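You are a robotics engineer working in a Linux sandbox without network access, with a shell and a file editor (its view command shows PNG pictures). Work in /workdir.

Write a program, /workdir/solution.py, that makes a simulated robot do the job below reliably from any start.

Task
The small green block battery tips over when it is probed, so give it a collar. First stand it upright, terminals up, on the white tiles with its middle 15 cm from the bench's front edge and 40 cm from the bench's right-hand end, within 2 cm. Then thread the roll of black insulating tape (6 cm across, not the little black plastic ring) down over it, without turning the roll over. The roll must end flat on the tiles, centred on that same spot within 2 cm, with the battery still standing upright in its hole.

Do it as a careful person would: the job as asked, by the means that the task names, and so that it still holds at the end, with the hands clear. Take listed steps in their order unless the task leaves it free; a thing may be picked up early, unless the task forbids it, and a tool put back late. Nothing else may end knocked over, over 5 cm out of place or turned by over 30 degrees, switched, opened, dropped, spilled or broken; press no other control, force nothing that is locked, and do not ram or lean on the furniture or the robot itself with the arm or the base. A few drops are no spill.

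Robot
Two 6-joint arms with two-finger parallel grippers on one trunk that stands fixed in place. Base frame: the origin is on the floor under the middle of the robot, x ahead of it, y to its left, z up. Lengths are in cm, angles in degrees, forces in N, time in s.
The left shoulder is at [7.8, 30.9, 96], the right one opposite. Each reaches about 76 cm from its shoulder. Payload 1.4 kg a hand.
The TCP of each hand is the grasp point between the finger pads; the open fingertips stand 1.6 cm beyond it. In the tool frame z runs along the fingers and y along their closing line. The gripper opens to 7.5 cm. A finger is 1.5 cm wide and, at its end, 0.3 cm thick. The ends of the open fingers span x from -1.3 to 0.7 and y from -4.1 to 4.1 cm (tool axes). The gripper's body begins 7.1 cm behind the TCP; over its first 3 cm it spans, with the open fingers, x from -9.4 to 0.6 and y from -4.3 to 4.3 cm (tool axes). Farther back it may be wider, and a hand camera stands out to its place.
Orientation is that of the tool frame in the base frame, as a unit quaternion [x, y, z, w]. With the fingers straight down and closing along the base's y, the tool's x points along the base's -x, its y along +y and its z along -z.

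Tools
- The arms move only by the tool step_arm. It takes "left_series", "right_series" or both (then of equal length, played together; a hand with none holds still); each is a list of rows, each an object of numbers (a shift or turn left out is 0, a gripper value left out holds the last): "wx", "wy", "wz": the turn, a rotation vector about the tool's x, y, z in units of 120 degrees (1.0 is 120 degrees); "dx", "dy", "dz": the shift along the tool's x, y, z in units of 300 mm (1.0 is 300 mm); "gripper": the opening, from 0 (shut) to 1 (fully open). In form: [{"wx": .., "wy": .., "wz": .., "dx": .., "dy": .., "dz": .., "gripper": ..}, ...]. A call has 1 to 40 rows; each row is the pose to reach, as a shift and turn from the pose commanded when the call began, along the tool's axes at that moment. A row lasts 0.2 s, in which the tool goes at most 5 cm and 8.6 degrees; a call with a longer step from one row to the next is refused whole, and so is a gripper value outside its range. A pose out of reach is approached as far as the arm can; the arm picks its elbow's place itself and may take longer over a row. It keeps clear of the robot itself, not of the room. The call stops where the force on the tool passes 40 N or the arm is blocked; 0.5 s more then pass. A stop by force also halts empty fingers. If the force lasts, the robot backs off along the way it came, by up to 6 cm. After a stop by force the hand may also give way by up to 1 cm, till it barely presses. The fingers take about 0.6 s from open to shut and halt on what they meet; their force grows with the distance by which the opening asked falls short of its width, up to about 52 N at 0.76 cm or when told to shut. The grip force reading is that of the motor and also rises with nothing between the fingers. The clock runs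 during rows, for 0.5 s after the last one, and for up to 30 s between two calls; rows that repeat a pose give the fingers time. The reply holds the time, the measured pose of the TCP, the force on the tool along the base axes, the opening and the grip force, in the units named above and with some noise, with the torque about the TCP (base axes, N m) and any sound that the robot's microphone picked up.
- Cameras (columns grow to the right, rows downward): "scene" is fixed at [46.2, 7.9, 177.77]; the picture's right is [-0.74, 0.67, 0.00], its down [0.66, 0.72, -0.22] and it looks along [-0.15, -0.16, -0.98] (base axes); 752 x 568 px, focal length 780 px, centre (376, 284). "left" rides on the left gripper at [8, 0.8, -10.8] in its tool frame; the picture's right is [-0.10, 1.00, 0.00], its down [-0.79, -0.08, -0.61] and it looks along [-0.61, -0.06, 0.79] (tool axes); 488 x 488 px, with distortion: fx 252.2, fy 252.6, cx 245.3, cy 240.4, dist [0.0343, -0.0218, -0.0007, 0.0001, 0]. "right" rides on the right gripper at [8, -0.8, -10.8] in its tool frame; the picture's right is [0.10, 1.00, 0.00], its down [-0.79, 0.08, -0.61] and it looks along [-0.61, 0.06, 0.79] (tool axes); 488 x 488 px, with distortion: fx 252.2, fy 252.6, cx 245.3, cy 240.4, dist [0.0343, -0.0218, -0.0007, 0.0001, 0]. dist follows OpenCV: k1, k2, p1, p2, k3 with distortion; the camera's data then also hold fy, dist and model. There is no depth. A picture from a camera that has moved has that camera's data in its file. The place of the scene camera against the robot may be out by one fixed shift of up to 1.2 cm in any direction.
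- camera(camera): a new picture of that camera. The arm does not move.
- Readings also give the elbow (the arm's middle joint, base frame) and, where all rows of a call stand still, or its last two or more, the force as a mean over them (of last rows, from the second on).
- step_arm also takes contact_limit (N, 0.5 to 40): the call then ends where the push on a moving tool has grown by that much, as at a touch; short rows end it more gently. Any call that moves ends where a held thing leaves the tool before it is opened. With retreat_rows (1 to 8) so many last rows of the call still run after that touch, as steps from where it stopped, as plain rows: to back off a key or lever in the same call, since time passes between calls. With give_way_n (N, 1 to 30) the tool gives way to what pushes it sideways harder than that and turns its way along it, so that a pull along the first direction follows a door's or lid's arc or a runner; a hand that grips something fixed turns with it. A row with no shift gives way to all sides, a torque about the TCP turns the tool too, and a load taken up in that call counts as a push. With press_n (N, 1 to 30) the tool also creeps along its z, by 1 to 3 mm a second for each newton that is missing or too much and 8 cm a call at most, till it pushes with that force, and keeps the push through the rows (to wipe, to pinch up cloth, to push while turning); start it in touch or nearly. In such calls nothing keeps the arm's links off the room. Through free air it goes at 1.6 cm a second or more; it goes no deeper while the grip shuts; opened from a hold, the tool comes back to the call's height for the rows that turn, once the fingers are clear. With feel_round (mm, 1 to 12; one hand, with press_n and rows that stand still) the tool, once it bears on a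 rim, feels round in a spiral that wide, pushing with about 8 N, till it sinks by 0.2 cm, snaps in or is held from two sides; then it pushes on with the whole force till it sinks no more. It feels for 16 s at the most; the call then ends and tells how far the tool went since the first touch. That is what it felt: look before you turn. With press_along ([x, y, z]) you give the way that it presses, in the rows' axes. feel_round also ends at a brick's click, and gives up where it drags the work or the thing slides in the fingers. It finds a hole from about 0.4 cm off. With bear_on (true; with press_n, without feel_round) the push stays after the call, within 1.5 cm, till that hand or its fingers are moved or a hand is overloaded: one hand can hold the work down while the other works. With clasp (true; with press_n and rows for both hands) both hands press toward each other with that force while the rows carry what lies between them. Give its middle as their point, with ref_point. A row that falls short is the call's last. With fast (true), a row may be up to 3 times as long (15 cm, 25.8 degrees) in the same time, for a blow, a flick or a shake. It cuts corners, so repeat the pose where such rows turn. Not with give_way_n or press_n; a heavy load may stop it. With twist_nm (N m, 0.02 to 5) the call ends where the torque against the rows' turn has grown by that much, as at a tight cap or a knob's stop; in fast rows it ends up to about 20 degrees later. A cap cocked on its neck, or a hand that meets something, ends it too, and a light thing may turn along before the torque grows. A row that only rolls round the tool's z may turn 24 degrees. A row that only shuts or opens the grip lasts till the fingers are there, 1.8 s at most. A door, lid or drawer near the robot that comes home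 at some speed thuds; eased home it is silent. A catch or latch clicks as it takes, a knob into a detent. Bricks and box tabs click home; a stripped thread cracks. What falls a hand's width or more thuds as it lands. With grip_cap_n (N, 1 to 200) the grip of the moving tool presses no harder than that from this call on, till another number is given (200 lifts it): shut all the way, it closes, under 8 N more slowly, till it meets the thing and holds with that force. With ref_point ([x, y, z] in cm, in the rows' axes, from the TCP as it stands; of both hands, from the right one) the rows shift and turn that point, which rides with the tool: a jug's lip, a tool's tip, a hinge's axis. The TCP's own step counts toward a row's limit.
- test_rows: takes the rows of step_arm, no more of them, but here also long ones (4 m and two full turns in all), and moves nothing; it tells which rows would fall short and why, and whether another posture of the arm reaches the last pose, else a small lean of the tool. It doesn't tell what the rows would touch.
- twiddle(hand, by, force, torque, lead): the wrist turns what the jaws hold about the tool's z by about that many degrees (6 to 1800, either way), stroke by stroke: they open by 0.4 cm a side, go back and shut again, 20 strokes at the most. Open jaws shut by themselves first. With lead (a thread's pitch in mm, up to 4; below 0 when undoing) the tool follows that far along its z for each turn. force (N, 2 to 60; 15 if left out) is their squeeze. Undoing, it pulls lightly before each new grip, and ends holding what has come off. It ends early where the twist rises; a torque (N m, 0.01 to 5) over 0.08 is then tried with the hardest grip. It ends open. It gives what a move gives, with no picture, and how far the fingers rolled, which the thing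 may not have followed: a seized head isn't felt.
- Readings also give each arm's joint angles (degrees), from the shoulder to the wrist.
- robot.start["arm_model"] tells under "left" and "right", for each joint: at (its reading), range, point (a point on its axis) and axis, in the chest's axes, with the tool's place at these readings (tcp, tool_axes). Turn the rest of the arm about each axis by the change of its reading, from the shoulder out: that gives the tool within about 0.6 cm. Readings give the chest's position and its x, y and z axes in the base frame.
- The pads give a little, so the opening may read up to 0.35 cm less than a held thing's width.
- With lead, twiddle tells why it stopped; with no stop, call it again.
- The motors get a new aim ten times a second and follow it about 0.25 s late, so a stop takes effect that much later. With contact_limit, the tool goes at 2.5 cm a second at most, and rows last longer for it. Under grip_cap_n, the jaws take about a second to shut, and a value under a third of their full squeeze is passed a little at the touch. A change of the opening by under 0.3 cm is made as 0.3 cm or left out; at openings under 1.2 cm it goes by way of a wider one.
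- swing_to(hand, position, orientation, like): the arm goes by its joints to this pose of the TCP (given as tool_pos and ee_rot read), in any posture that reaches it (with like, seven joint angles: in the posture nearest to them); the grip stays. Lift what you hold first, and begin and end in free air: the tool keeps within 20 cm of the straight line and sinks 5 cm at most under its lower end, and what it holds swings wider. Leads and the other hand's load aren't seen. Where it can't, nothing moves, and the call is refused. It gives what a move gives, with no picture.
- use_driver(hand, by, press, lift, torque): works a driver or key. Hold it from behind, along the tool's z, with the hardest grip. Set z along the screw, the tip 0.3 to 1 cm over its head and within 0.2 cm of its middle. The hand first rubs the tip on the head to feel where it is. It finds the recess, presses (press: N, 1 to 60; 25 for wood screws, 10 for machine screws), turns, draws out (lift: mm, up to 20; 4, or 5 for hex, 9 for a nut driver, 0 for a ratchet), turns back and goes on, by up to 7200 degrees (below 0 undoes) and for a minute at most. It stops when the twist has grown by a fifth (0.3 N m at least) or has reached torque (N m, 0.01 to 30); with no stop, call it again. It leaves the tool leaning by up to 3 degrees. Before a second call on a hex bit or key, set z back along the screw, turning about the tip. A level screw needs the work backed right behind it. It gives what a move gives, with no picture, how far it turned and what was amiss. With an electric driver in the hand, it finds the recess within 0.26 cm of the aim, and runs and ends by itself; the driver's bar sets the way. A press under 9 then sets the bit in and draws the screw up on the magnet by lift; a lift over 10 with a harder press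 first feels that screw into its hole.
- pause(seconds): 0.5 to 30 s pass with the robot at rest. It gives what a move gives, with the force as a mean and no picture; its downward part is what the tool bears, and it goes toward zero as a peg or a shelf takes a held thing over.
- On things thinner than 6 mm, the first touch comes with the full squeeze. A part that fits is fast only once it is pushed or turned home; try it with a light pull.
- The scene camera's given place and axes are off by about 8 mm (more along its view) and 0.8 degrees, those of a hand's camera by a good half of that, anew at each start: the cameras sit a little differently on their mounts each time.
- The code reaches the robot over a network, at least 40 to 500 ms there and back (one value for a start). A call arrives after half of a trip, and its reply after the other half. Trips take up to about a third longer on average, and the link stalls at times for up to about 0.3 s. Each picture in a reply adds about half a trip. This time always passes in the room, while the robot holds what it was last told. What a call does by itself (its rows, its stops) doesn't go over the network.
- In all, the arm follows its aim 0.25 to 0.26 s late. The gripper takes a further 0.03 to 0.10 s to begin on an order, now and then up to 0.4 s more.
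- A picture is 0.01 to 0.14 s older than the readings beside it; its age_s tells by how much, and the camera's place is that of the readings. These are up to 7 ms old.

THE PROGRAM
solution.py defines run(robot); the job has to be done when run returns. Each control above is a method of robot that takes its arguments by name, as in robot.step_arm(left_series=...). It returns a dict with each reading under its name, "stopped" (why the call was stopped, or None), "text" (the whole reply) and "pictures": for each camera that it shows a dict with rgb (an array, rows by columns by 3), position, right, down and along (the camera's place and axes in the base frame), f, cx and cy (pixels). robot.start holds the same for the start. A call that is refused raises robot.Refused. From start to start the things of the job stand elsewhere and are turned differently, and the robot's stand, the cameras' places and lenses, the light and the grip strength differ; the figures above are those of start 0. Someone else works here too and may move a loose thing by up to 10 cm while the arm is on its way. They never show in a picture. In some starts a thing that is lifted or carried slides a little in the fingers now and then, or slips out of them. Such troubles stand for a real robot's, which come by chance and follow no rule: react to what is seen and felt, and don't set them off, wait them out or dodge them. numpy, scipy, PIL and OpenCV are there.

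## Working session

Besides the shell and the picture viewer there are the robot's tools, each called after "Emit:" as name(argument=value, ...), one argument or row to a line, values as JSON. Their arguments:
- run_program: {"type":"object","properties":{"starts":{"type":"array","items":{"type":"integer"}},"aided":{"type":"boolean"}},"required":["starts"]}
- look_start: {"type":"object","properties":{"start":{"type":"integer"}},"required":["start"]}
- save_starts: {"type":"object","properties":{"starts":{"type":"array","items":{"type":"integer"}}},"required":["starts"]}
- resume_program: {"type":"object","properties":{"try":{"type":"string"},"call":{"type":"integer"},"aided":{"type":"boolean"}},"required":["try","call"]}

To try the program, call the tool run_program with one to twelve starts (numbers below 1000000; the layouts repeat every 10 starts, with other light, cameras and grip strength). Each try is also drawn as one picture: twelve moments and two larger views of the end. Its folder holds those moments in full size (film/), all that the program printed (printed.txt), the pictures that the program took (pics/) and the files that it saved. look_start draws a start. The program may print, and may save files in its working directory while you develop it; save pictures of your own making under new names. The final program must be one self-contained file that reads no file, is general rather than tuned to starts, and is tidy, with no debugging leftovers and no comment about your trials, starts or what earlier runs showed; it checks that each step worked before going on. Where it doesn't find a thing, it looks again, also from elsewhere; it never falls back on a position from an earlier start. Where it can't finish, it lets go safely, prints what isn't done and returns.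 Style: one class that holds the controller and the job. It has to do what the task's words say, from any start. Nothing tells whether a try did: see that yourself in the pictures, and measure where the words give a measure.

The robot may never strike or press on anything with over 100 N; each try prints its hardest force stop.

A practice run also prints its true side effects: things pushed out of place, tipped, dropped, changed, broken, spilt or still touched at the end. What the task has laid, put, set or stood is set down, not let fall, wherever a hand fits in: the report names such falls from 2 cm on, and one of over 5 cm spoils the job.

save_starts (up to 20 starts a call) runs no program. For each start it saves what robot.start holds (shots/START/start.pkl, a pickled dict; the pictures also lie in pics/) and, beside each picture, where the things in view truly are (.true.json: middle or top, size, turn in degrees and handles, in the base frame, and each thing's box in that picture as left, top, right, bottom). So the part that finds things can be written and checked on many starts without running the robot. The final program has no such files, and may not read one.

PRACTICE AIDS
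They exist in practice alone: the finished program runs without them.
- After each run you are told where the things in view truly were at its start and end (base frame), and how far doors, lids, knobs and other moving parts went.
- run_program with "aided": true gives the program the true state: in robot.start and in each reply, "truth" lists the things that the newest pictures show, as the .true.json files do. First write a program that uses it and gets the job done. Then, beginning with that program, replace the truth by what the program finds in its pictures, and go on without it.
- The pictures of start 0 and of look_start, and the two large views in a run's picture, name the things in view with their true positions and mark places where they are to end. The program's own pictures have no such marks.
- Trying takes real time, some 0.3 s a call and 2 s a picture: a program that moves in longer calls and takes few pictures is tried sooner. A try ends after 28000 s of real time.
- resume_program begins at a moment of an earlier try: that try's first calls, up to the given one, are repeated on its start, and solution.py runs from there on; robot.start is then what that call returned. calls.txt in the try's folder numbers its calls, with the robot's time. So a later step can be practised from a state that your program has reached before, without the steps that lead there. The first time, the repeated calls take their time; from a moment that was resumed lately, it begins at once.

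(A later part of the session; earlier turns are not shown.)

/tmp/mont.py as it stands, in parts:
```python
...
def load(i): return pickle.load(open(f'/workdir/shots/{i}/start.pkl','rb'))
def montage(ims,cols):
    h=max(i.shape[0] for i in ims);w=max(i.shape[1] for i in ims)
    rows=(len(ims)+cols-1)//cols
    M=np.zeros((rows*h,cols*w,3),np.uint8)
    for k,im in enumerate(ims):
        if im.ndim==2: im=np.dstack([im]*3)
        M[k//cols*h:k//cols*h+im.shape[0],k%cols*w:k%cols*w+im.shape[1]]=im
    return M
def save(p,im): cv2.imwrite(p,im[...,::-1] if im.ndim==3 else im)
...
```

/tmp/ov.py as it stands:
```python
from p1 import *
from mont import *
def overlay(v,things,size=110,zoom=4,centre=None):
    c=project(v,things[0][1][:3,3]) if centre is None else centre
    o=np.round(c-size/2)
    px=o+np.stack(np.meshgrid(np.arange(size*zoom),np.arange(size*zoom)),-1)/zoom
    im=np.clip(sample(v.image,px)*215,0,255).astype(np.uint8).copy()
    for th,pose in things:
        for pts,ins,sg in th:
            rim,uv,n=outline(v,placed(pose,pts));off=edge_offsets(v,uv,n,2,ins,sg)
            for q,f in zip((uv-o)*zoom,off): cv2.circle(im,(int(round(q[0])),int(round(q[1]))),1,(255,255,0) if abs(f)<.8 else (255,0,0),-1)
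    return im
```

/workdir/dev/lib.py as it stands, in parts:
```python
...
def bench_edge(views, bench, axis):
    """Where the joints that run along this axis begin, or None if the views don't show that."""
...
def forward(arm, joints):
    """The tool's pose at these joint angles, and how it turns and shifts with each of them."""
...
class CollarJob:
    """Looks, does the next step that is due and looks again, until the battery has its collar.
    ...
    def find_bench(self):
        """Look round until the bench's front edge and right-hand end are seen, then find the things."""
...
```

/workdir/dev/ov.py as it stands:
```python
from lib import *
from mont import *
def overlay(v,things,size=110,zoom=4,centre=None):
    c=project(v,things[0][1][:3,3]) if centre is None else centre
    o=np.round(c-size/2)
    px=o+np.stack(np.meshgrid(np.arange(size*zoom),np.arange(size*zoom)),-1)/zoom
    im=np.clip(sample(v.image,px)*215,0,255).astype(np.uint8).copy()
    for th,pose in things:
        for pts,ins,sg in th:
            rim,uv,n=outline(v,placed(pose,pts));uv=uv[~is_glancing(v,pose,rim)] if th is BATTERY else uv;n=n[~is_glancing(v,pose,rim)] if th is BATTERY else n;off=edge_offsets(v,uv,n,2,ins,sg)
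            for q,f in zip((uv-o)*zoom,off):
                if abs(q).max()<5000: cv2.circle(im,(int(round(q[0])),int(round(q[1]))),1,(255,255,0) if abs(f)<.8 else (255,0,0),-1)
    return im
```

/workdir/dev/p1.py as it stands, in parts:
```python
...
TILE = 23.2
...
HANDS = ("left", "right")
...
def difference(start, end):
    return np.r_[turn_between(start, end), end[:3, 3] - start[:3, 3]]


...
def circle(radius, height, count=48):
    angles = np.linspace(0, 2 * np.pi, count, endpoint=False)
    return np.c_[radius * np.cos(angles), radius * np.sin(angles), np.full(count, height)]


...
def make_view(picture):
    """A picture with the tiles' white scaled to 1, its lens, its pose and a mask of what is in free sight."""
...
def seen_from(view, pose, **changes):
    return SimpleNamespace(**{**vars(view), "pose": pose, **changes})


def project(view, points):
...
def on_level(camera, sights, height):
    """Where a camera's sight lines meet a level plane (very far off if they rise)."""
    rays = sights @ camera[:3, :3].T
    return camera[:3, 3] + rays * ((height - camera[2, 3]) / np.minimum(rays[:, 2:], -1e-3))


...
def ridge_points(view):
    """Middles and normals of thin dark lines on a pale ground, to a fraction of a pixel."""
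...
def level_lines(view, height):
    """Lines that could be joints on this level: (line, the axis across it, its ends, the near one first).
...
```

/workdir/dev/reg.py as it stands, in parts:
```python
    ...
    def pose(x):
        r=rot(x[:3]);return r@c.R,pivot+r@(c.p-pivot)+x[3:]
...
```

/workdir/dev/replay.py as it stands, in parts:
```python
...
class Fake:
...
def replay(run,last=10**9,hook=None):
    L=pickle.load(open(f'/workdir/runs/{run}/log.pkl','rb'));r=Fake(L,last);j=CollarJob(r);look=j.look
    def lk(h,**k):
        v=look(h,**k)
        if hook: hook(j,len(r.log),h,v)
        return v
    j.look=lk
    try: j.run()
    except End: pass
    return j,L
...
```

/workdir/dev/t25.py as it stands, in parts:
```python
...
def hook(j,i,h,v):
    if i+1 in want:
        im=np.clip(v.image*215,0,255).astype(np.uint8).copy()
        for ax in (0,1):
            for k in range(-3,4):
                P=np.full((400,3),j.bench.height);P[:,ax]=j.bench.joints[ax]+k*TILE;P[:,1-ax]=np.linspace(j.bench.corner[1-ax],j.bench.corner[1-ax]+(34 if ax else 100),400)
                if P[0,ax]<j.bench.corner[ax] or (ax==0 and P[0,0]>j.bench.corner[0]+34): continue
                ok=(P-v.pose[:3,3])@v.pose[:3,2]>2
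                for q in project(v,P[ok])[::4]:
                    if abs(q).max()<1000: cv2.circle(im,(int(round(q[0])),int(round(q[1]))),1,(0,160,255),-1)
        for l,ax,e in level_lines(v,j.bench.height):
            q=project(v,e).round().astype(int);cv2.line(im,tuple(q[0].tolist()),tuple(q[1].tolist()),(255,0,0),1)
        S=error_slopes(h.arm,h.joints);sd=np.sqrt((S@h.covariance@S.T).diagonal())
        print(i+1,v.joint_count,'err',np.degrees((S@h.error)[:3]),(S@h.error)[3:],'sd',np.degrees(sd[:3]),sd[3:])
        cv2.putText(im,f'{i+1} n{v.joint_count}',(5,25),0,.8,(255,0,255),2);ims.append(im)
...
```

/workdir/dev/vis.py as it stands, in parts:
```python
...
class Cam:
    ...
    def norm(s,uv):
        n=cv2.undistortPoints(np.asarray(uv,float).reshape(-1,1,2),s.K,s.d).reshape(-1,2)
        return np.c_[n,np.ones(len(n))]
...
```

```bash
cd /workdir/dev; python audit.py 014; grep -h find_bench ../runs/014_*/trace.txt ../runs/013_*/trace.txt | cut -c1-200; cat t25.py; cat > t43.py <<'E'
from replay import *
run=sys.argv[1]
L=pickle.load(open(f'/workdir/runs/{run}/log.pkl','rb'));r=Fake(L);j=CollarJob(r)
keep={}
mb=CollarJob.measure_bench
def m(self,views):
    keep['v']=list(views);ok=mb(self,views);print('measure',len(views),ok,vars(self.bench),[v.__dict__.get('joint_count') for v in views]);return ok
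CollarJob.measure_bench=m
j.find_bench();ims=[]
b=j.bench
for v in keep['v']:
    im=np.clip(v.image*220,0,255).astype(np.uint8).copy()
    for axis in (0,1):
        for row in range(-3,4):
            P=np.full((360,3),b.height);P[:,axis]=np.arange(-90,90,.5);P[:,1-axis]=b.joints[1-axis]+row*TILE
            ok=((P-v.pose[:3,3])@v.pose[:3,2]>3)
            for p,w in zip(project(v,P[ok]),P[ok]):
                if 0<p[0]<488 and 0<p[1]<488 and int(w[axis]*2)%3==0: cv2.circle(im,(int(p[0]),int(p[1])),1,(255,0,255) if (w[:2]>b.corner).all() else (0,160,255),-1)
    cv2.putText(im,f'{v.hand.name} {v.joint_count}',(5,25),0,.8,(255,0,0),2);ims.append(im)
save('m_a.png',montage(ims,3))
E
python t43.py 014_start464
```

```text
217 71 [-0.  -0.6  0.1] [] []
460 70 [ 0.   0.2 -0.2] [] []
461 84 [-0.2  0.3  0.1] ['43:R moved 6.0'] []
462 66 [ 0.1 -0.1 -0.4] [] []
463 86 [ 0.1 -0.  -0.2] [] []
464 76 [ 0.1 -0.  -0.2] [] []
465 69 [ 0.2 -0.3 -0.4] [] []
466 108 [ 0.1 -0.4 -0.1] ['41:R moved 5.5'] []
467 82 [-0.  -0.5 -0.2] [] []
468 77 [-0.  -0.2  0.1] ['40:R moved 8.3'] []
469 66 [ 0.  -0.  -0.2] ['25:B slid 2.0@2.3', '25:R moved 0.3'] []
475 90 [ 0.2 -0.2 -0.4] ['41:R moved 9.0'] []
[10] find_bench [49.7   0.3  79.75] {'height': np.float64(79.75), 'joints': array([15. ,  9.7]), 'corner': array([ 34.7, -39.7])}
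[10] find_bench [54.7  1.1 79.5] {'height': np.float64(79.5), 'joints': array([20.1, 10.5]), 'corner': array([ 39.7, -38.9])}
[10] find_bench [49.5  -3.7  79.75] {'height': np.float64(79.75), 'joints': array([14.8,  5.6]), 'corner': array([ 34.5, -43.7])}
[10] find_bench [44.9  -9.1  79.25] {'height': np.float64(79.25), 'joints': array([10.2,  0.2]), 'corner': array([ 29.9, -49.1])}
[10] find_bench [54.9  0.9 79.5] {'height': np.float64(79.5), 'joints': array([20.2, 10.3]), 'corner': array([ 39.9, -39.1])}
[10] find_bench [55.   9.  79.5] {'height': np.float64(79.5), 'joints': array([20.2,  0.3]), 'corner': array([ 40., -31.])}
[10] find_bench [49.9  -9.3  79.25] {'height': np.float64(79.25), 'joints': array([15.2,  0. ]), 'corner': array([ 34.9, -49.3])}
[10] find_bench [49.9 -4.5 79.5] {'height': np.float64(79.5), 'joints': array([15.2,  4.9]), 'corner': array([ 34.9, -44.5])}
[10] find_bench [49.8  0.4 79.5] {'height': np.float64(79.5), 'joints': array([15.1,  9.8]), 'corner': array([ 34.8, -39.6])}
[10] find_bench [44.7  -4.2  79.75] {'height': np.float64(79.75), 'joints': array([10. ,  5.1]), 'corner': array([ 29.7, -44.2])}
[10] find_bench [49.8  0.9 79.5] {'height': np.float64(79.5), 'joints': array([15.1, 10.3]), 'corner': array([ 34.8, -39.1])}
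[10] find_bench [49.9  -9.3  79.25] {'height': np.float64(79.25), 'joints': array([15.2,  0.1]), 'corner': array([ 34.9, -49.3])}
[10] find_bench [49.7   0.3  79.75] {'height': np.float64(79.75), 'joints': array([15. ,  9.7]), 'corner': array([ 34.7, -39.7])}
[10] find_bench [50.    0.8  79.25] {'height': np.float64(79.25), 'joints': array([15.3, 10.2]), 'corner': array([ 35. , -39.2])}
[10] find_bench [49.7 -4.  79.5] {'height': np.float64(79.5), 'joints': array([14.9,  5.4]), 'corner': array([ 34.7, -44. ])}
[10] find_bench [44.9  -9.1  79.25] {'height': np.float64(79.25), 'joints': array([10.2,  0.3]), 'corner': array([ 29.9, -49.1])}
[10] find_bench [54.9  0.9 79.5] {'height': np.float64(79.5), 'joints': array([20.2, 10.3]), 'corner': array([ 39.9, -39.1])}
[10] find_bench [49.7   0.4  79.75] {'height': np.float64(79.75), 'joints': array([15. ,  9.8]), 'corner': array([ 34.7, -39.6])}
[10] find_bench [49.7   0.4  79.75] {'height': np.float64(79.75), 'joints': array([15. ,  9.8]), 'corner': array([ 34.7, -39.6])}
[10] find_bench [49.7   0.3  79.75] {'height': np.float64(79.75), 'joints': array([15. ,  9.7]), 'corner': array([ 34.7, -39.7])}
from t21 import *
import lib
run=sys.argv[1];want=[int(a) for a in sys.argv[2:]];ims=[]
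def hook(j,i,h,v):
    if i+1 in want:
        im=np.clip(v.image*215,0,255).astype(np.uint8).copy()
        for ax in (0,1):
            for k in range(-3,4):
                P=np.full((400,3),j.bench.height);P[:,ax]=j.bench.joints[ax]+k*TILE;P[:,1-ax]=np.linspace(j.bench.corner[1-ax],j.bench.corner[1-ax]+(34 if ax else 100),400)
                if P[0,ax]<j.bench.corner[ax] or (ax==0 and P[0,0]>j.bench.corner[0]+34): continue
                ok=(P-v.pose[:3,3])@v.pose[:3,2]>2
                for q in project(v,P[ok])[::4]:
                    if abs(q).max()<1000: cv2.circle(im,(int(round(q[0])),int(round(q[1]))),1,(0,160,255),-1)
        for l,ax,e in level_lines(v,j.bench.height):
            q=project(v,e).round().astype(int);cv2.line(im,tuple(q[0].tolist()),tuple(q[1].tolist()),(255,0,0),1)
        S=error_slopes(h.arm,h.joints);sd=np.sqrt((S@h.covariance@S.T).diagonal())
        print(i+1,v.joint_count,'err',np.degrees((S@h.error)[:3]),(S@h.error)[3:],'sd',np.degrees(sd[:3]),sd[3:])
        cv2.putText(im,f'{i+1} n{v.joint_count}',(5,25),0,.8,(255,0,255),2);ims.append(im)
follow(run,hook,max(want)+1);save('m_a.png',montage(ims,3))
measure 5 True {'height': np.float64(79.5), 'joints': array([20.2,  0.3]), 'corner': array([ 40., -31.])} [3, 1, 6, 1, 2]
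```

View /workdir/dev/m_a.png

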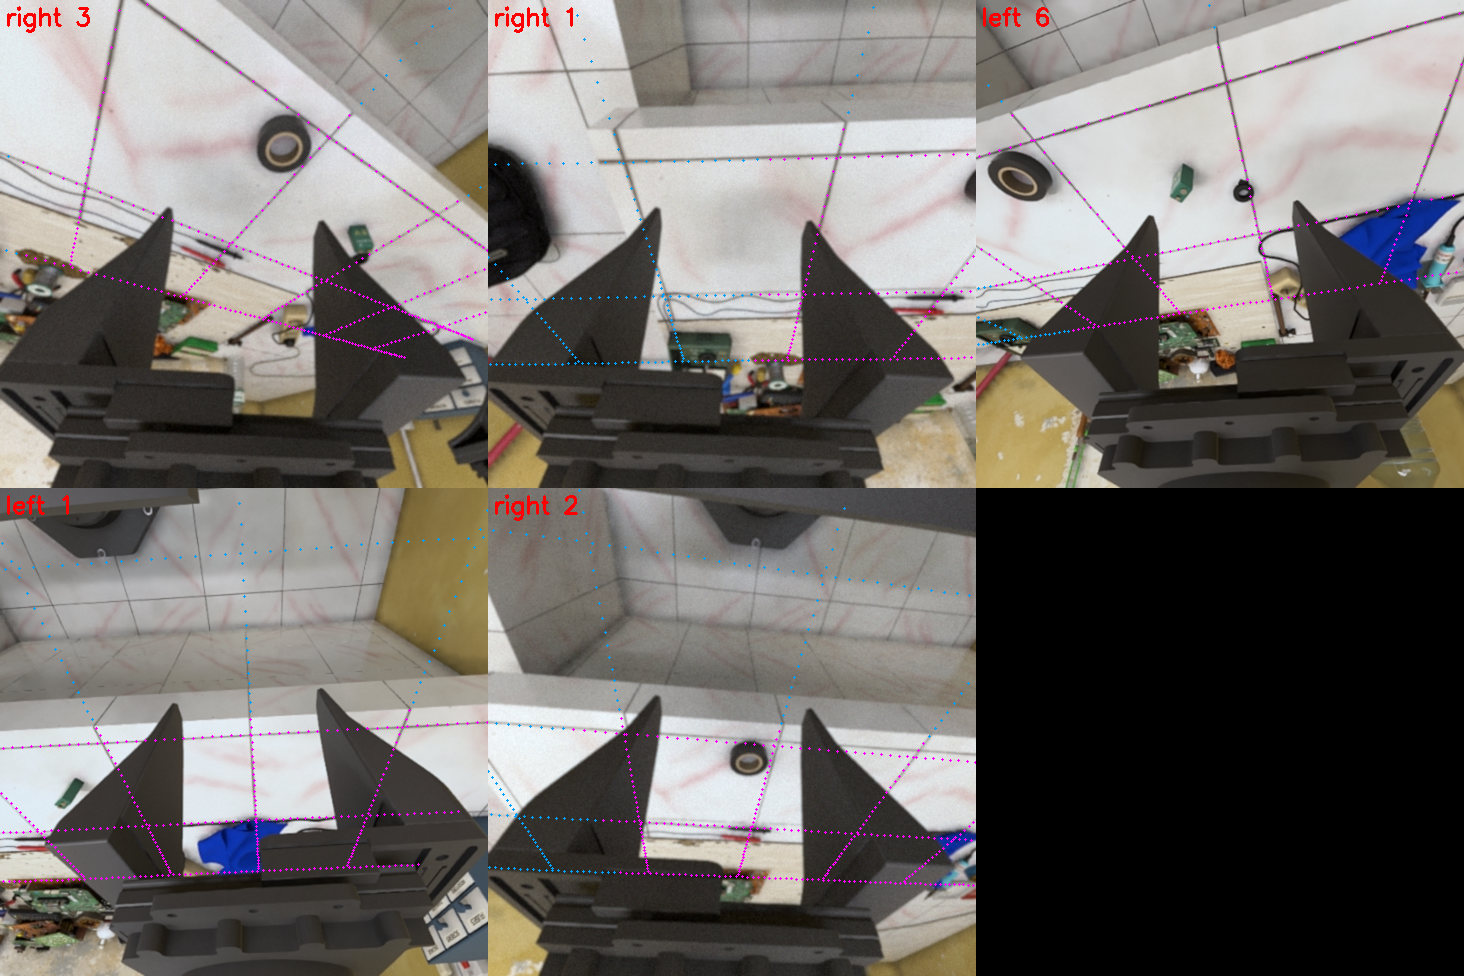

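```bash
cd /workdir/dev; cat > t44.py <<'E'
from replay import *
run=sys.argv[1]
L=pickle.load(open(f'/workdir/runs/{run}/log.pkl','rb'));r=Fake(L);j=CollarJob(r)
be=lib.bench_edge
def b(views,bench,axis):
    e=be(views,bench,axis);print('  axis',axis,'views',[(v.hand.name[0],v.joint_count) for v in views],e,'each',[be([v],bench,axis) for v in views]);return e
lib.bench_edge=b
loc=CollarJob.locate
def l(self,v):
    loc(self,v);print('     ',v.hand.name,v.joint_count,len(list(level_lines(v,self.bench.height))),np.degrees(difference(forward(v.hand.arm,v.joints)[0]@v.hand.mount,v.pose)[:3]),difference(forward(v.hand.arm,v.joints)[0]@v.hand.mount,v.pose)[3:])
CollarJob.locate=l
j.find_bench()
E
python t44.py 014_start464
```

```text
      right 3 5 [ 1.57 -0.75  0.49] [-0.11  0.01 -0.32]
      right 2 3 [ 0.74 -1.7  -0.16] [-0.14 -0.09 -0.22]
      left 6 7 [0.72 0.44 2.09] [ 0.01 -0.58  0.1 ]
      left 1 1 [0.22 0.33 2.25] [ 0.16 -0.68  0.18]
      right 1 3 [ 0.95 -0.59 -0.3 ] [-0.27  0.05 -0.03]
  axis 0 views [('r', 3), ('l', 6)] 39.99999999999261 each [np.float64(39.99999999999261), np.float64(38.89999999999267)]
      right 3 5 [ 1.57 -0.75  0.49] [-0.11  0.01 -0.32]
      right 2 3 [ 0.74 -1.7  -0.16] [-0.14 -0.09 -0.22]
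      left 6 7 [0.72 0.44 2.09] [ 0.01 -0.58  0.1 ]
      left 1 1 [0.22 0.33 2.25] [ 0.16 -0.68  0.18]
      right 1 3 [ 0.95 -0.59 -0.3 ] [-0.27  0.05 -0.03]
  axis 1 views [('r', 3), ('l', 6)] -31.000000000003354 each [None, np.float64(-31.300000000003337)]
      right 3 5 [ 1.57 -0.75  0.49] [-0.11  0.01 -0.32]
      right 1 3 [ 0.87 -1.36  0.04] [-0.07 -0.12 -0.36]
      left 6 7 [0.72 0.44 2.09] [ 0.01 -0.58  0.1 ]
      left 1 1 [0.22 0.33 2.25] [ 0.16 -0.68  0.18]
      right 2 3 [0.88 0.91 0.92] [-0.18  0.25  0.06]
  axis 0 views [('r', 3), ('l', 6)] 39.99999999999261 each [np.float64(39.99999999999261), np.float64(38.89999999999267)]
      right 3 5 [ 1.57 -0.75  0.49] [-0.11  0.01 -0.32]
      right 1 3 [ 0.87 -1.36  0.04] [-0.07 -0.12 -0.36]
      left 6 7 [0.72 0.44 2.09] [ 0.01 -0.58  0.1 ]
      left 1 1 [0.22 0.33 2.25] [ 0.16 -0.68  0.18]
      right 2 3 [0.88 0.91 0.92] [-0.18  0.25  0.06]
  axis 1 views [('r', 3), ('l', 6)] -31.000000000003354 each [None, np.float64(-31.300000000003337)]
```

```bash
cd /workdir/dev; cat > t45.py <<'E'
from replay import *
import glob
out={}
for d in sorted(glob.glob('/workdir/runs/01[2-9]_start*')+glob.glob('/workdir/runs/009_start*')):
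    L=pickle.load(open(d+'/log.pkl','rb'));r=Fake(L);j=CollarJob(r);keep={}
    mb=j.measure_bench
    def m(views):
        keep['v']=list(views);return mb(views)
    j.measure_bench=m
    try: j.find_bench()
    except End: continue
    b=j.bench
    f=lambda e:'  -  ' if e is None else f'{e:5.1f}'
    print(d[-12:],[v.joint_count for v in keep['v']],'x',*[f(None if (e:=bench_edge([v],b,0)) is None else e-b.corner[0]) for v in keep['v']],'y',*[f(None if (e:=bench_edge([v],b,1)) is None else e-b.corner[1]) for v in keep['v']],((b.joints-b.corner)%TILE))
E
python t45.py
```

```text
009_start210 [6, 3, 4, 5, 3] x   0.0  -0.3   0.2  -0.3  -0.4 y   -     0.0   -     -     0.0 [3.6 3. ]
009_start211 [6, 4, 6, 6, 3] x   0.1   0.1   0.1  -0.1   -   y   -     0.0   -     -    -0.1 [3.5 3. ]
009_start212 [6, 4, 4, 6, 5] x   0.1   -     -     0.0  -0.7 y   -     0.0   -     -     -   [3.5 3. ]
009_start213 [6, 3, 4, 3, 3] x   0.0  -0.8   0.2  -0.1   0.0 y   -     0.0   -     -     -   [3.6 3. ]
009_start214 [6, 5, 6, 4, 4] x   0.2   0.1  -1.0   -    -0.1 y   -     0.0   -     -     -   [3.6 3. ]
009_start215 [6, 4, 5, 6, 5] x   0.1   0.1   -    -0.3  -0.2 y   -    -0.1   -    18.0   -   [3.5 2.9]
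009_start216 [5, 3, 5, 6, 7] x   0.1   0.0   -     0.0  -0.2 y   -     0.0   -     -     -   [3.5 3. ]
009_start217 [5, 3, 5, 5, 5] x   -    -0.1   0.1   0.0  -0.1 y   -     0.0   -     -     0.0 [3.5 3. ]
009_start218 [5, 4, 5, 5, 5] x   -     -     -    -0.1  -0.6 y   -     0.0   -     -     0.0 [3.5 3. ]
009_start219 [4, 4, 6, 8, 3] x   0.1  -0.1   0.1   -    -0.3 y   -     0.0   -     -     -   [3.5 3. ]
012_start217 [5, 4, 5, 5, 5] x   -    -0.1   0.1   0.0  -0.1 y   -     0.0   -     -     0.0 [3.5 3. ]
012_start420 [6, 3, 5, 4, 5] x  -0.1  -0.6   0.1   0.0  -0.2 y   -    -0.1   -     -    -0.1 [3.5 2.9]
012_start421 [6, 3, 5, 6, 3] x   0.2   0.2   0.3   -    -0.1 y   -    -0.1   -     -     -   [3.6 2.9]
012_start422 [6, 4, 6, 5, 5] x   -     -     -    -0.1  -0.5 y   -     0.0   -     -     -   [3.4 3. ]
012_start423 [6, 3, 5, 4, 4] x  -0.1  -1.1   0.1   0.0  -0.1 y   -    -0.1   -     -     -   [3.5 2.9]
012_start424 [6, 4, 6, 5, 3] x   0.1   0.0  -0.8   -     0.0 y   -     0.0   -     -     -   [3.5 3. ]
012_start425 [6, 4, 5, 5, 5] x   0.2   0.2   -     0.0  -0.1 y   -     0.0   -     -     -   [3.6 3. ]
012_start426 [6, 4, 5, 5, 5] x   0.1   0.1   0.1  -1.1  -0.1 y   -     0.0  18.3   -     -   [3.5 3. ]
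012_start427 [5, 4, 5, 4, 5] x   0.1  -0.2   0.1  -0.2   0.0 y   -     0.0   -     -     0.0 [3.5 3. ]
012_start428 [5, 4, 5, 5, 5] x   -     -     -     0.0   0.0 y   -     0.0   -     -     0.0 [3.5 3. ]
012_start429 [5, 4, 6, 4, 5] x   -    -0.1   -     0.0  -0.2 y   -    -0.1   -     -     -   [3.6 2.9]
012_start430 [6, 3, 5, 4, 4] x   0.1  -1.0   0.2   0.0   0.0 y   -     0.0   -     -     0.0 [3.6 3. ]
013_start217 [5, 4, 4, 5, 5] x   -    -0.1   0.1   0.0  -0.1 y   -     0.0   -     -     0.0 [3.5 3. ]
013_start427 [5, 4, 5, 4, 5] x   0.1  -0.1   0.1  -0.2   0.0 y   -     0.0   -     -     0.0 [3.5 3. ]
013_start431 [5, 3, 5, 7, 3] x   0.0   0.0   0.0  -0.7  -0.5 y   -     0.0   -     -     -   [3.4 3. ]
013_start432 [6, 3, 5, 5, 4] x   0.1   -     -     0.0  -0.3 y   -     -     -    52.1   -   [3.5 3. ]
013_start433 [6, 3, 5, 4, 4] x  -0.2  -0.7   0.0   0.0  -0.2 y   -     0.0   -     -     -   [3.5 3. ]
013_start437 [5, 4, 4, 4, 4] x   -    -0.1   0.1   0.0  -0.1 y   -     0.0   -     -     0.0 [3.5 3. ]
013_start447 [5, 4, 5, 5, 5] x   -    -0.1   0.1   0.0  -0.1 y   -     0.0   -     -     0.0 [3.5 3. ]
013_start457 [2, 4, 5, 6, 5] x   -     0.0   0.1   0.0  -0.1 y   -     0.0   -     -     0.0 [3.5 3. ]
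014_start217 [5, 3, 5, 5, 5] x   -    -0.1   0.1   0.0  -0.1 y   -     0.0   -     -     0.0 [3.5 3. ]
014_start460 [6, 3, 5, 5, 5] x   0.0  -0.7   0.2  -0.3  -0.1 y   -     0.0   -     -     0.0 [3.6 3. ]
014_start461 [6, 4, 5, 5, 3] x   0.1   0.1   0.1   -    -0.4 y   -    -0.1   -     -     -   [3.5 2.9]
014_start462 [6, 4, 4, 6, 5] x   -     -     -     0.0  -0.3 y   -     0.0   -    53.1   -   [3.5 2.9]
014_start463 [5, 3, 5, 3, 4] x  -0.1  -0.9   0.0  -0.1  -0.1 y   -     0.0   -     -     -   [3.5 3. ]
014_start464 [3, 1, 6, 1, 2] x   0.0   -    -1.1   -    -1.7 y   -   -17.9  -0.3   -     -   [3.4 8.1]
014_start465 [6, 4, 4, 4, 4] x   0.1   0.1   -    -0.1  -0.2 y   -    -0.1   -     -     -   [3.5 2.9]
014_start466 [6, 4, 5, 5, 5] x   0.1   0.1   -     -    -0.2 y   -     0.0   -     -     -   [3.5 3. ]
014_start467 [5, 4, 5, 5, 5] x   0.1  -0.2   0.1   0.0  -0.1 y   -     0.0   -     -     0.0 [3.5 3. ]
014_start468 [5, 4, 6, 5, 5] x   -     -     -     0.0   0.0 y   -    -0.1   -     -     0.0 [3.5 2.9]
014_start469 [5, 4, 6, 1, 4] x   -     0.0   -     0.4  -0.2 y   -     0.0  18.2   -     -   [3.5 3. ]
014_start475 [6, 4, 4, 4, 4] x   0.2   0.1   -    -0.2  -0.2 y   -     0.0   -     -     -   [3.5 3. ]
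```

```bash
cd /workdir/dev; cat > t46.py <<'E'
from replay import *
run=sys.argv[1]
L=pickle.load(open(f'/workdir/runs/{run}/log.pkl','rb'));r=Fake(L);j=CollarJob(r);keep={}
mb=j.measure_bench
def m(views):
    keep['v']=list(views);return mb(views)
j.measure_bench=m
try: j.find_bench()
except End: pass
ims=[]
for v in keep['v']:
    if v.hand.name!='right': continue
    im=cv2.resize(np.clip(v.image*220,0,255).astype(np.uint8)[:330],None,fx=1.3,fy=1.3)
    P,N,S=ridge_points(v)
    for p in P: im[int(p[1]*1.3)%im.shape[0],int(p[0]*1.3)]=(0,200,0)
    ok=[id(l) for l,_,_ in level_lines(v,j.bench.height)]
    for l in v.lines:
        q=(project(seen_from(v,np.eye(4)),l.ends)*1.3).round().astype(int);cv2.line(im,tuple((q[0]+3).tolist()),tuple((q[1]+3).tolist()),(255,0,0) if id(l) in ok else (0,0,255),1)
    for l,ax,e in level_lines(v,j.bench.height): print(ax,e[:,:2].ravel(),round(l.length),round(l.strength,2))
    print();ims.append(im)
save('m_a.png',montage(ims,3))
E
python t46.py 014_start464
```

```text
0 [ 43.4  -20.95  43.4   38.2 ] 368 0.19
1 [ 44.62 -22.9   73.21 -22.9 ] 208 0.2
0 [ 74.05 -32.3   74.19  21.4 ] 144 0.18
1 [40.38 23.51 53.51 23.48] 83 0.08
1 [47.09 46.8  62.79 46.6 ] 74 0.04

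0 [ 73.5  -42.14  72.78   7.37] 101 0.18
1 [ 40.   -22.91  52.06 -22.89] 95 0.19
1 [ 40.18 -45.96  50.23 -45.86] 76 0.19

0 [ 72.41 -21.08  71.61  12.77] 88 0.17
1 [42.94 23.51 52.37 23.47] 46 0.09
0 [ 66.94  -9.79  66.31 -18.63] 43 0.09
```

View /workdir/dev/m_a.png

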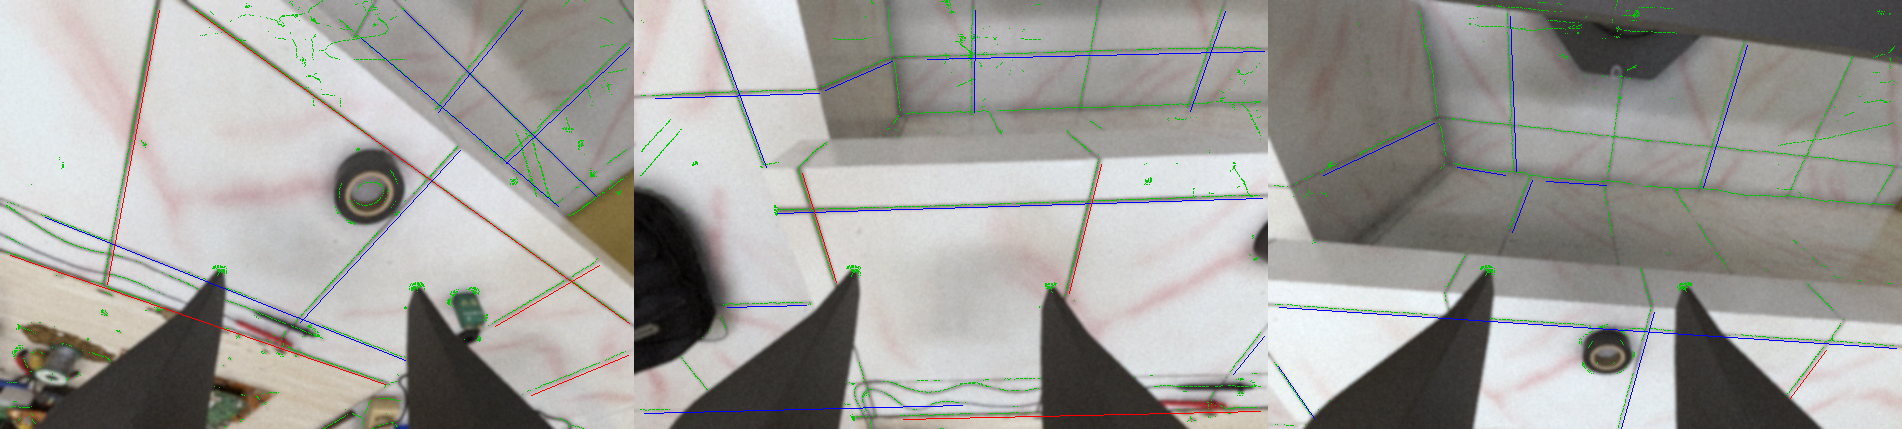

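```bash
cd /workdir/dev; cat > t47.py <<'E'
from replay import *
import glob
rows=[]
for d in sorted(glob.glob('/workdir/runs/01[2-9]_start*')+glob.glob('/workdir/runs/00[89]_start*')):
    L=pickle.load(open(d+'/log.pkl','rb'));r=Fake(L);j=CollarJob(r);keep={}
    mb=j.measure_bench
    def m(views):
        keep['v']=list(views);return mb(views)
    j.measure_bench=m
    try: j.find_bench()
    except End: continue
    b=j.bench;cy=b.corner[1] if '464' not in d else -49
    for view in keep['v']:
        for line in view.lines:
            ends = on_level(view.pose, line.ends, b.height);run = abs(ends[1] - ends[0])[:2]
            if run.min() > 0.35 * run.max() or np.linalg.norm(ends - view.pose[:3, 3],axis=1).max() > 300: continue
            middle = on_level(view.pose, line.ends.mean(axis=0, keepdims=True), b.height)
            across, along = project(view, middle + np.eye(3)[np.argsort(run)]) - project(view, middle)
            scale = abs(np.linalg.det([across, along])) / (np.linalg.norm(along) + 1e-9)
            ax=int(run.argmin());miss=abs((ends[:,ax]-b.joints[ax]+TILE/2)%TILE-TILE/2).max()
            on=middle[0,0]>b.corner[0] and middle[0,1]>cy
            kind='joint' if on and miss<0.6 and middle[0,0]<b.corner[0]+33 else 'floor' if not on else 'other'
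            rows.append((d[-3:]+view.hand.name[0],kind,scale,line.strength,line.length))
pickle.dump(rows,open('strength.pkl','wb'))
E
python t47.py; cat > t48.py <<'E'
import pickle,numpy as np
np.set_printoptions(precision=2,suppress=True,linewidth=200)
R=pickle.load(open('strength.pkl','rb'))
for lo,hi in ((0,2),(2,4),(4,6),(6,8),(8,10),(10,14),(14,40)):
    for k in ('joint','floor'):
        v=np.array([r[3]/min(.02*r[2],.18) for r in R if r[1]==k and lo<=r[2]<hi])
        if len(v): print(lo,hi,k,len(v),np.percentile(v,[0,1,5,25,50,75,95,99,100]))
cams=sorted({r[0] for r in R});o=[]
for c in cams:
    j=[r[3]/min(.02*r[2],.18) for r in R if r[0]==c and r[1]=='joint' and r[2]>5];f=[r[3]/min(.02*r[2],.18) for r in R if r[0]==c and r[1]=='floor' and r[2]>5]
    if j and f:o.append((np.median(j),min(j),np.median(f),max(f),c))
for x in sorted(o)[:8]+sorted(o)[-8:]: print(np.array(x[:4]),x[4])
E
python t48.py
```

```text
0 2 joint 14 [1.16 1.19 1.3  1.72 1.91 2.28 2.35 2.36 2.36]
0 2 floor 4 [2.28 2.28 2.3  2.4  2.51 2.6  2.63 2.63 2.64]
2 4 joint 202 [ 0.68  0.7   0.92  1.19  1.51  1.78  7.25 11.72 12.28]
2 4 floor 64 [0.58 0.61 0.65 0.79 0.92 1.07 2.01 4.55 4.82]
4 6 joint 394 [0.66 0.82 1.03 1.35 1.67 1.92 5.95 9.19 9.72]
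4 6 floor 69 [0.33 0.35 0.38 0.9  1.08 1.28 1.71 1.73 1.73]
6 8 joint 296 [0.75 0.99 1.13 1.43 1.69 1.92 2.18 2.33 2.57]
6 8 floor 113 [0.23 0.23 0.25 0.43 0.57 1.12 1.49 1.69 1.96]
8 10 joint 191 [0.96 1.03 1.1  1.39 1.6  1.77 2.08 2.2  2.28]
8 10 floor 477 [0.2  0.24 0.32 0.45 0.56 0.7  1.24 1.46 1.84]
10 14 joint 145 [1.13 1.22 1.34 1.59 1.81 2.02 2.34 2.44 2.53]
10 14 floor 411 [0.21 0.29 0.37 0.52 0.66 0.81 1.28 1.58 1.81]
14 40 joint 16 [1.63 1.65 1.77 1.9  2.09 2.25 2.37 2.38 2.38]
14 40 floor 97 [0.44 0.52 0.66 0.8  1.09 1.37 1.85 1.99 2.27]
[0.99 0.72 0.36 0.81] 464r
[1.06 0.97 0.38 0.69] 469l
[1.1  0.96 0.43 0.85] 432r
[1.11 0.99 0.41 0.76] 105l
[1.12 0.99 0.37 0.72] 475l
[1.15 0.93 0.4  0.88] 104r
[1.17 1.03 0.39 0.8 ] 463r
[1.21 0.66 0.39 0.75] 109l
[2.07 1.9  0.86 1.08] 422l
[2.1  1.96 0.75 1.39] 216l
[2.1  1.82 0.91 1.85] 216r
[2.11 1.95 1.08 1.98] 426r
[2.13 1.74 0.73 1.61] 213r
[2.13 2.   0.85 2.27] 466r
[2.14 1.72 1.05 1.89] 217r
[2.28 1.93 1.49 1.98] 437r
```

```bash
cd /workdir/dev; cat > t49.py <<'E'
from replay import *
import glob
R=pickle.load(open('strength.pkl','rb'));o=[]
for d in sorted(glob.glob('/workdir/runs/01[2-9]_start*')+glob.glob('/workdir/runs/00[89]_start*')):
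    if d[-3:]=='217' and '014' not in d: continue
    L=pickle.load(open(d+'/log.pkl','rb'))
    for h in HANDS:
        pics=[q['pictures'][h] for n,k,q in L if h in q.get('pictures',{})];pics=pics[:3]+pics[5::6]
        g=[]
        for p in pics:
            red=make_view(p).image[...,0];dy,dx=np.gradient(red);m=np.hypot(dx,dy);g.append(np.percentile(m,[99.5,99.8]))
        g=np.array(g);j=[r[3]/min(.02*r[2],.18) for r in R if r[0]==d[-3:]+h[0] and r[1]=='joint' and r[2]>5]
        if j:o.append((np.median(j),*np.median(g,axis=0),*g.min(axis=0),*g.max(axis=0)))
o=np.array(sorted(o));print(o[::5]);print(np.corrcoef(o[:,:3].T)[0]);
for k in (1,2):
    c=np.polyfit(np.log(o[:,k]),np.log(o[:,0]),1);print(c,np.std(np.log(o[:,0])-np.polyval(c,np.log(o[:,k]))),np.std(np.log(o[:,0])))
E
python t49.py
```

```text
[[0.99 0.2  0.22 0.19 0.21 0.21 0.24]
 [1.15 0.21 0.24 0.2  0.23 0.22 0.25]
 [1.24 0.24 0.27 0.23 0.26 0.24 0.28]
 [1.32 0.27 0.3  0.24 0.27 0.27 0.31]
 [1.36 0.26 0.3  0.24 0.28 0.27 0.3 ]
 [1.4  0.23 0.27 0.22 0.25 0.25 0.28]
 [1.5  0.26 0.29 0.25 0.28 0.29 0.33]
 [1.54 0.27 0.31 0.25 0.3  0.28 0.32]
 [1.57 0.26 0.31 0.25 0.29 0.27 0.32]
 [1.62 0.29 0.32 0.27 0.31 0.3  0.35]
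 [1.69 0.29 0.34 0.29 0.33 0.31 0.35]
 [1.71 0.28 0.32 0.28 0.32 0.3  0.35]
 [1.76 0.3  0.34 0.29 0.33 0.32 0.36]
 [1.78 0.3  0.34 0.27 0.32 0.32 0.36]
 [1.82 0.32 0.37 0.32 0.36 0.33 0.38]
 [1.86 0.31 0.34 0.29 0.33 0.31 0.36]
 [1.92 0.35 0.39 0.33 0.38 0.36 0.41]
 [1.97 0.37 0.41 0.35 0.4  0.37 0.41]
 [2.07 0.38 0.44 0.38 0.44 0.39 0.45]
 [2.13 0.38 0.44 0.34 0.39 0.4  0.45]]
[1.   0.95 0.95]
[1.04 1.78] 0.05922177272641484 0.1843796169613228
[1.  1.6] 0.06016808361317608 0.1843796169613228
```

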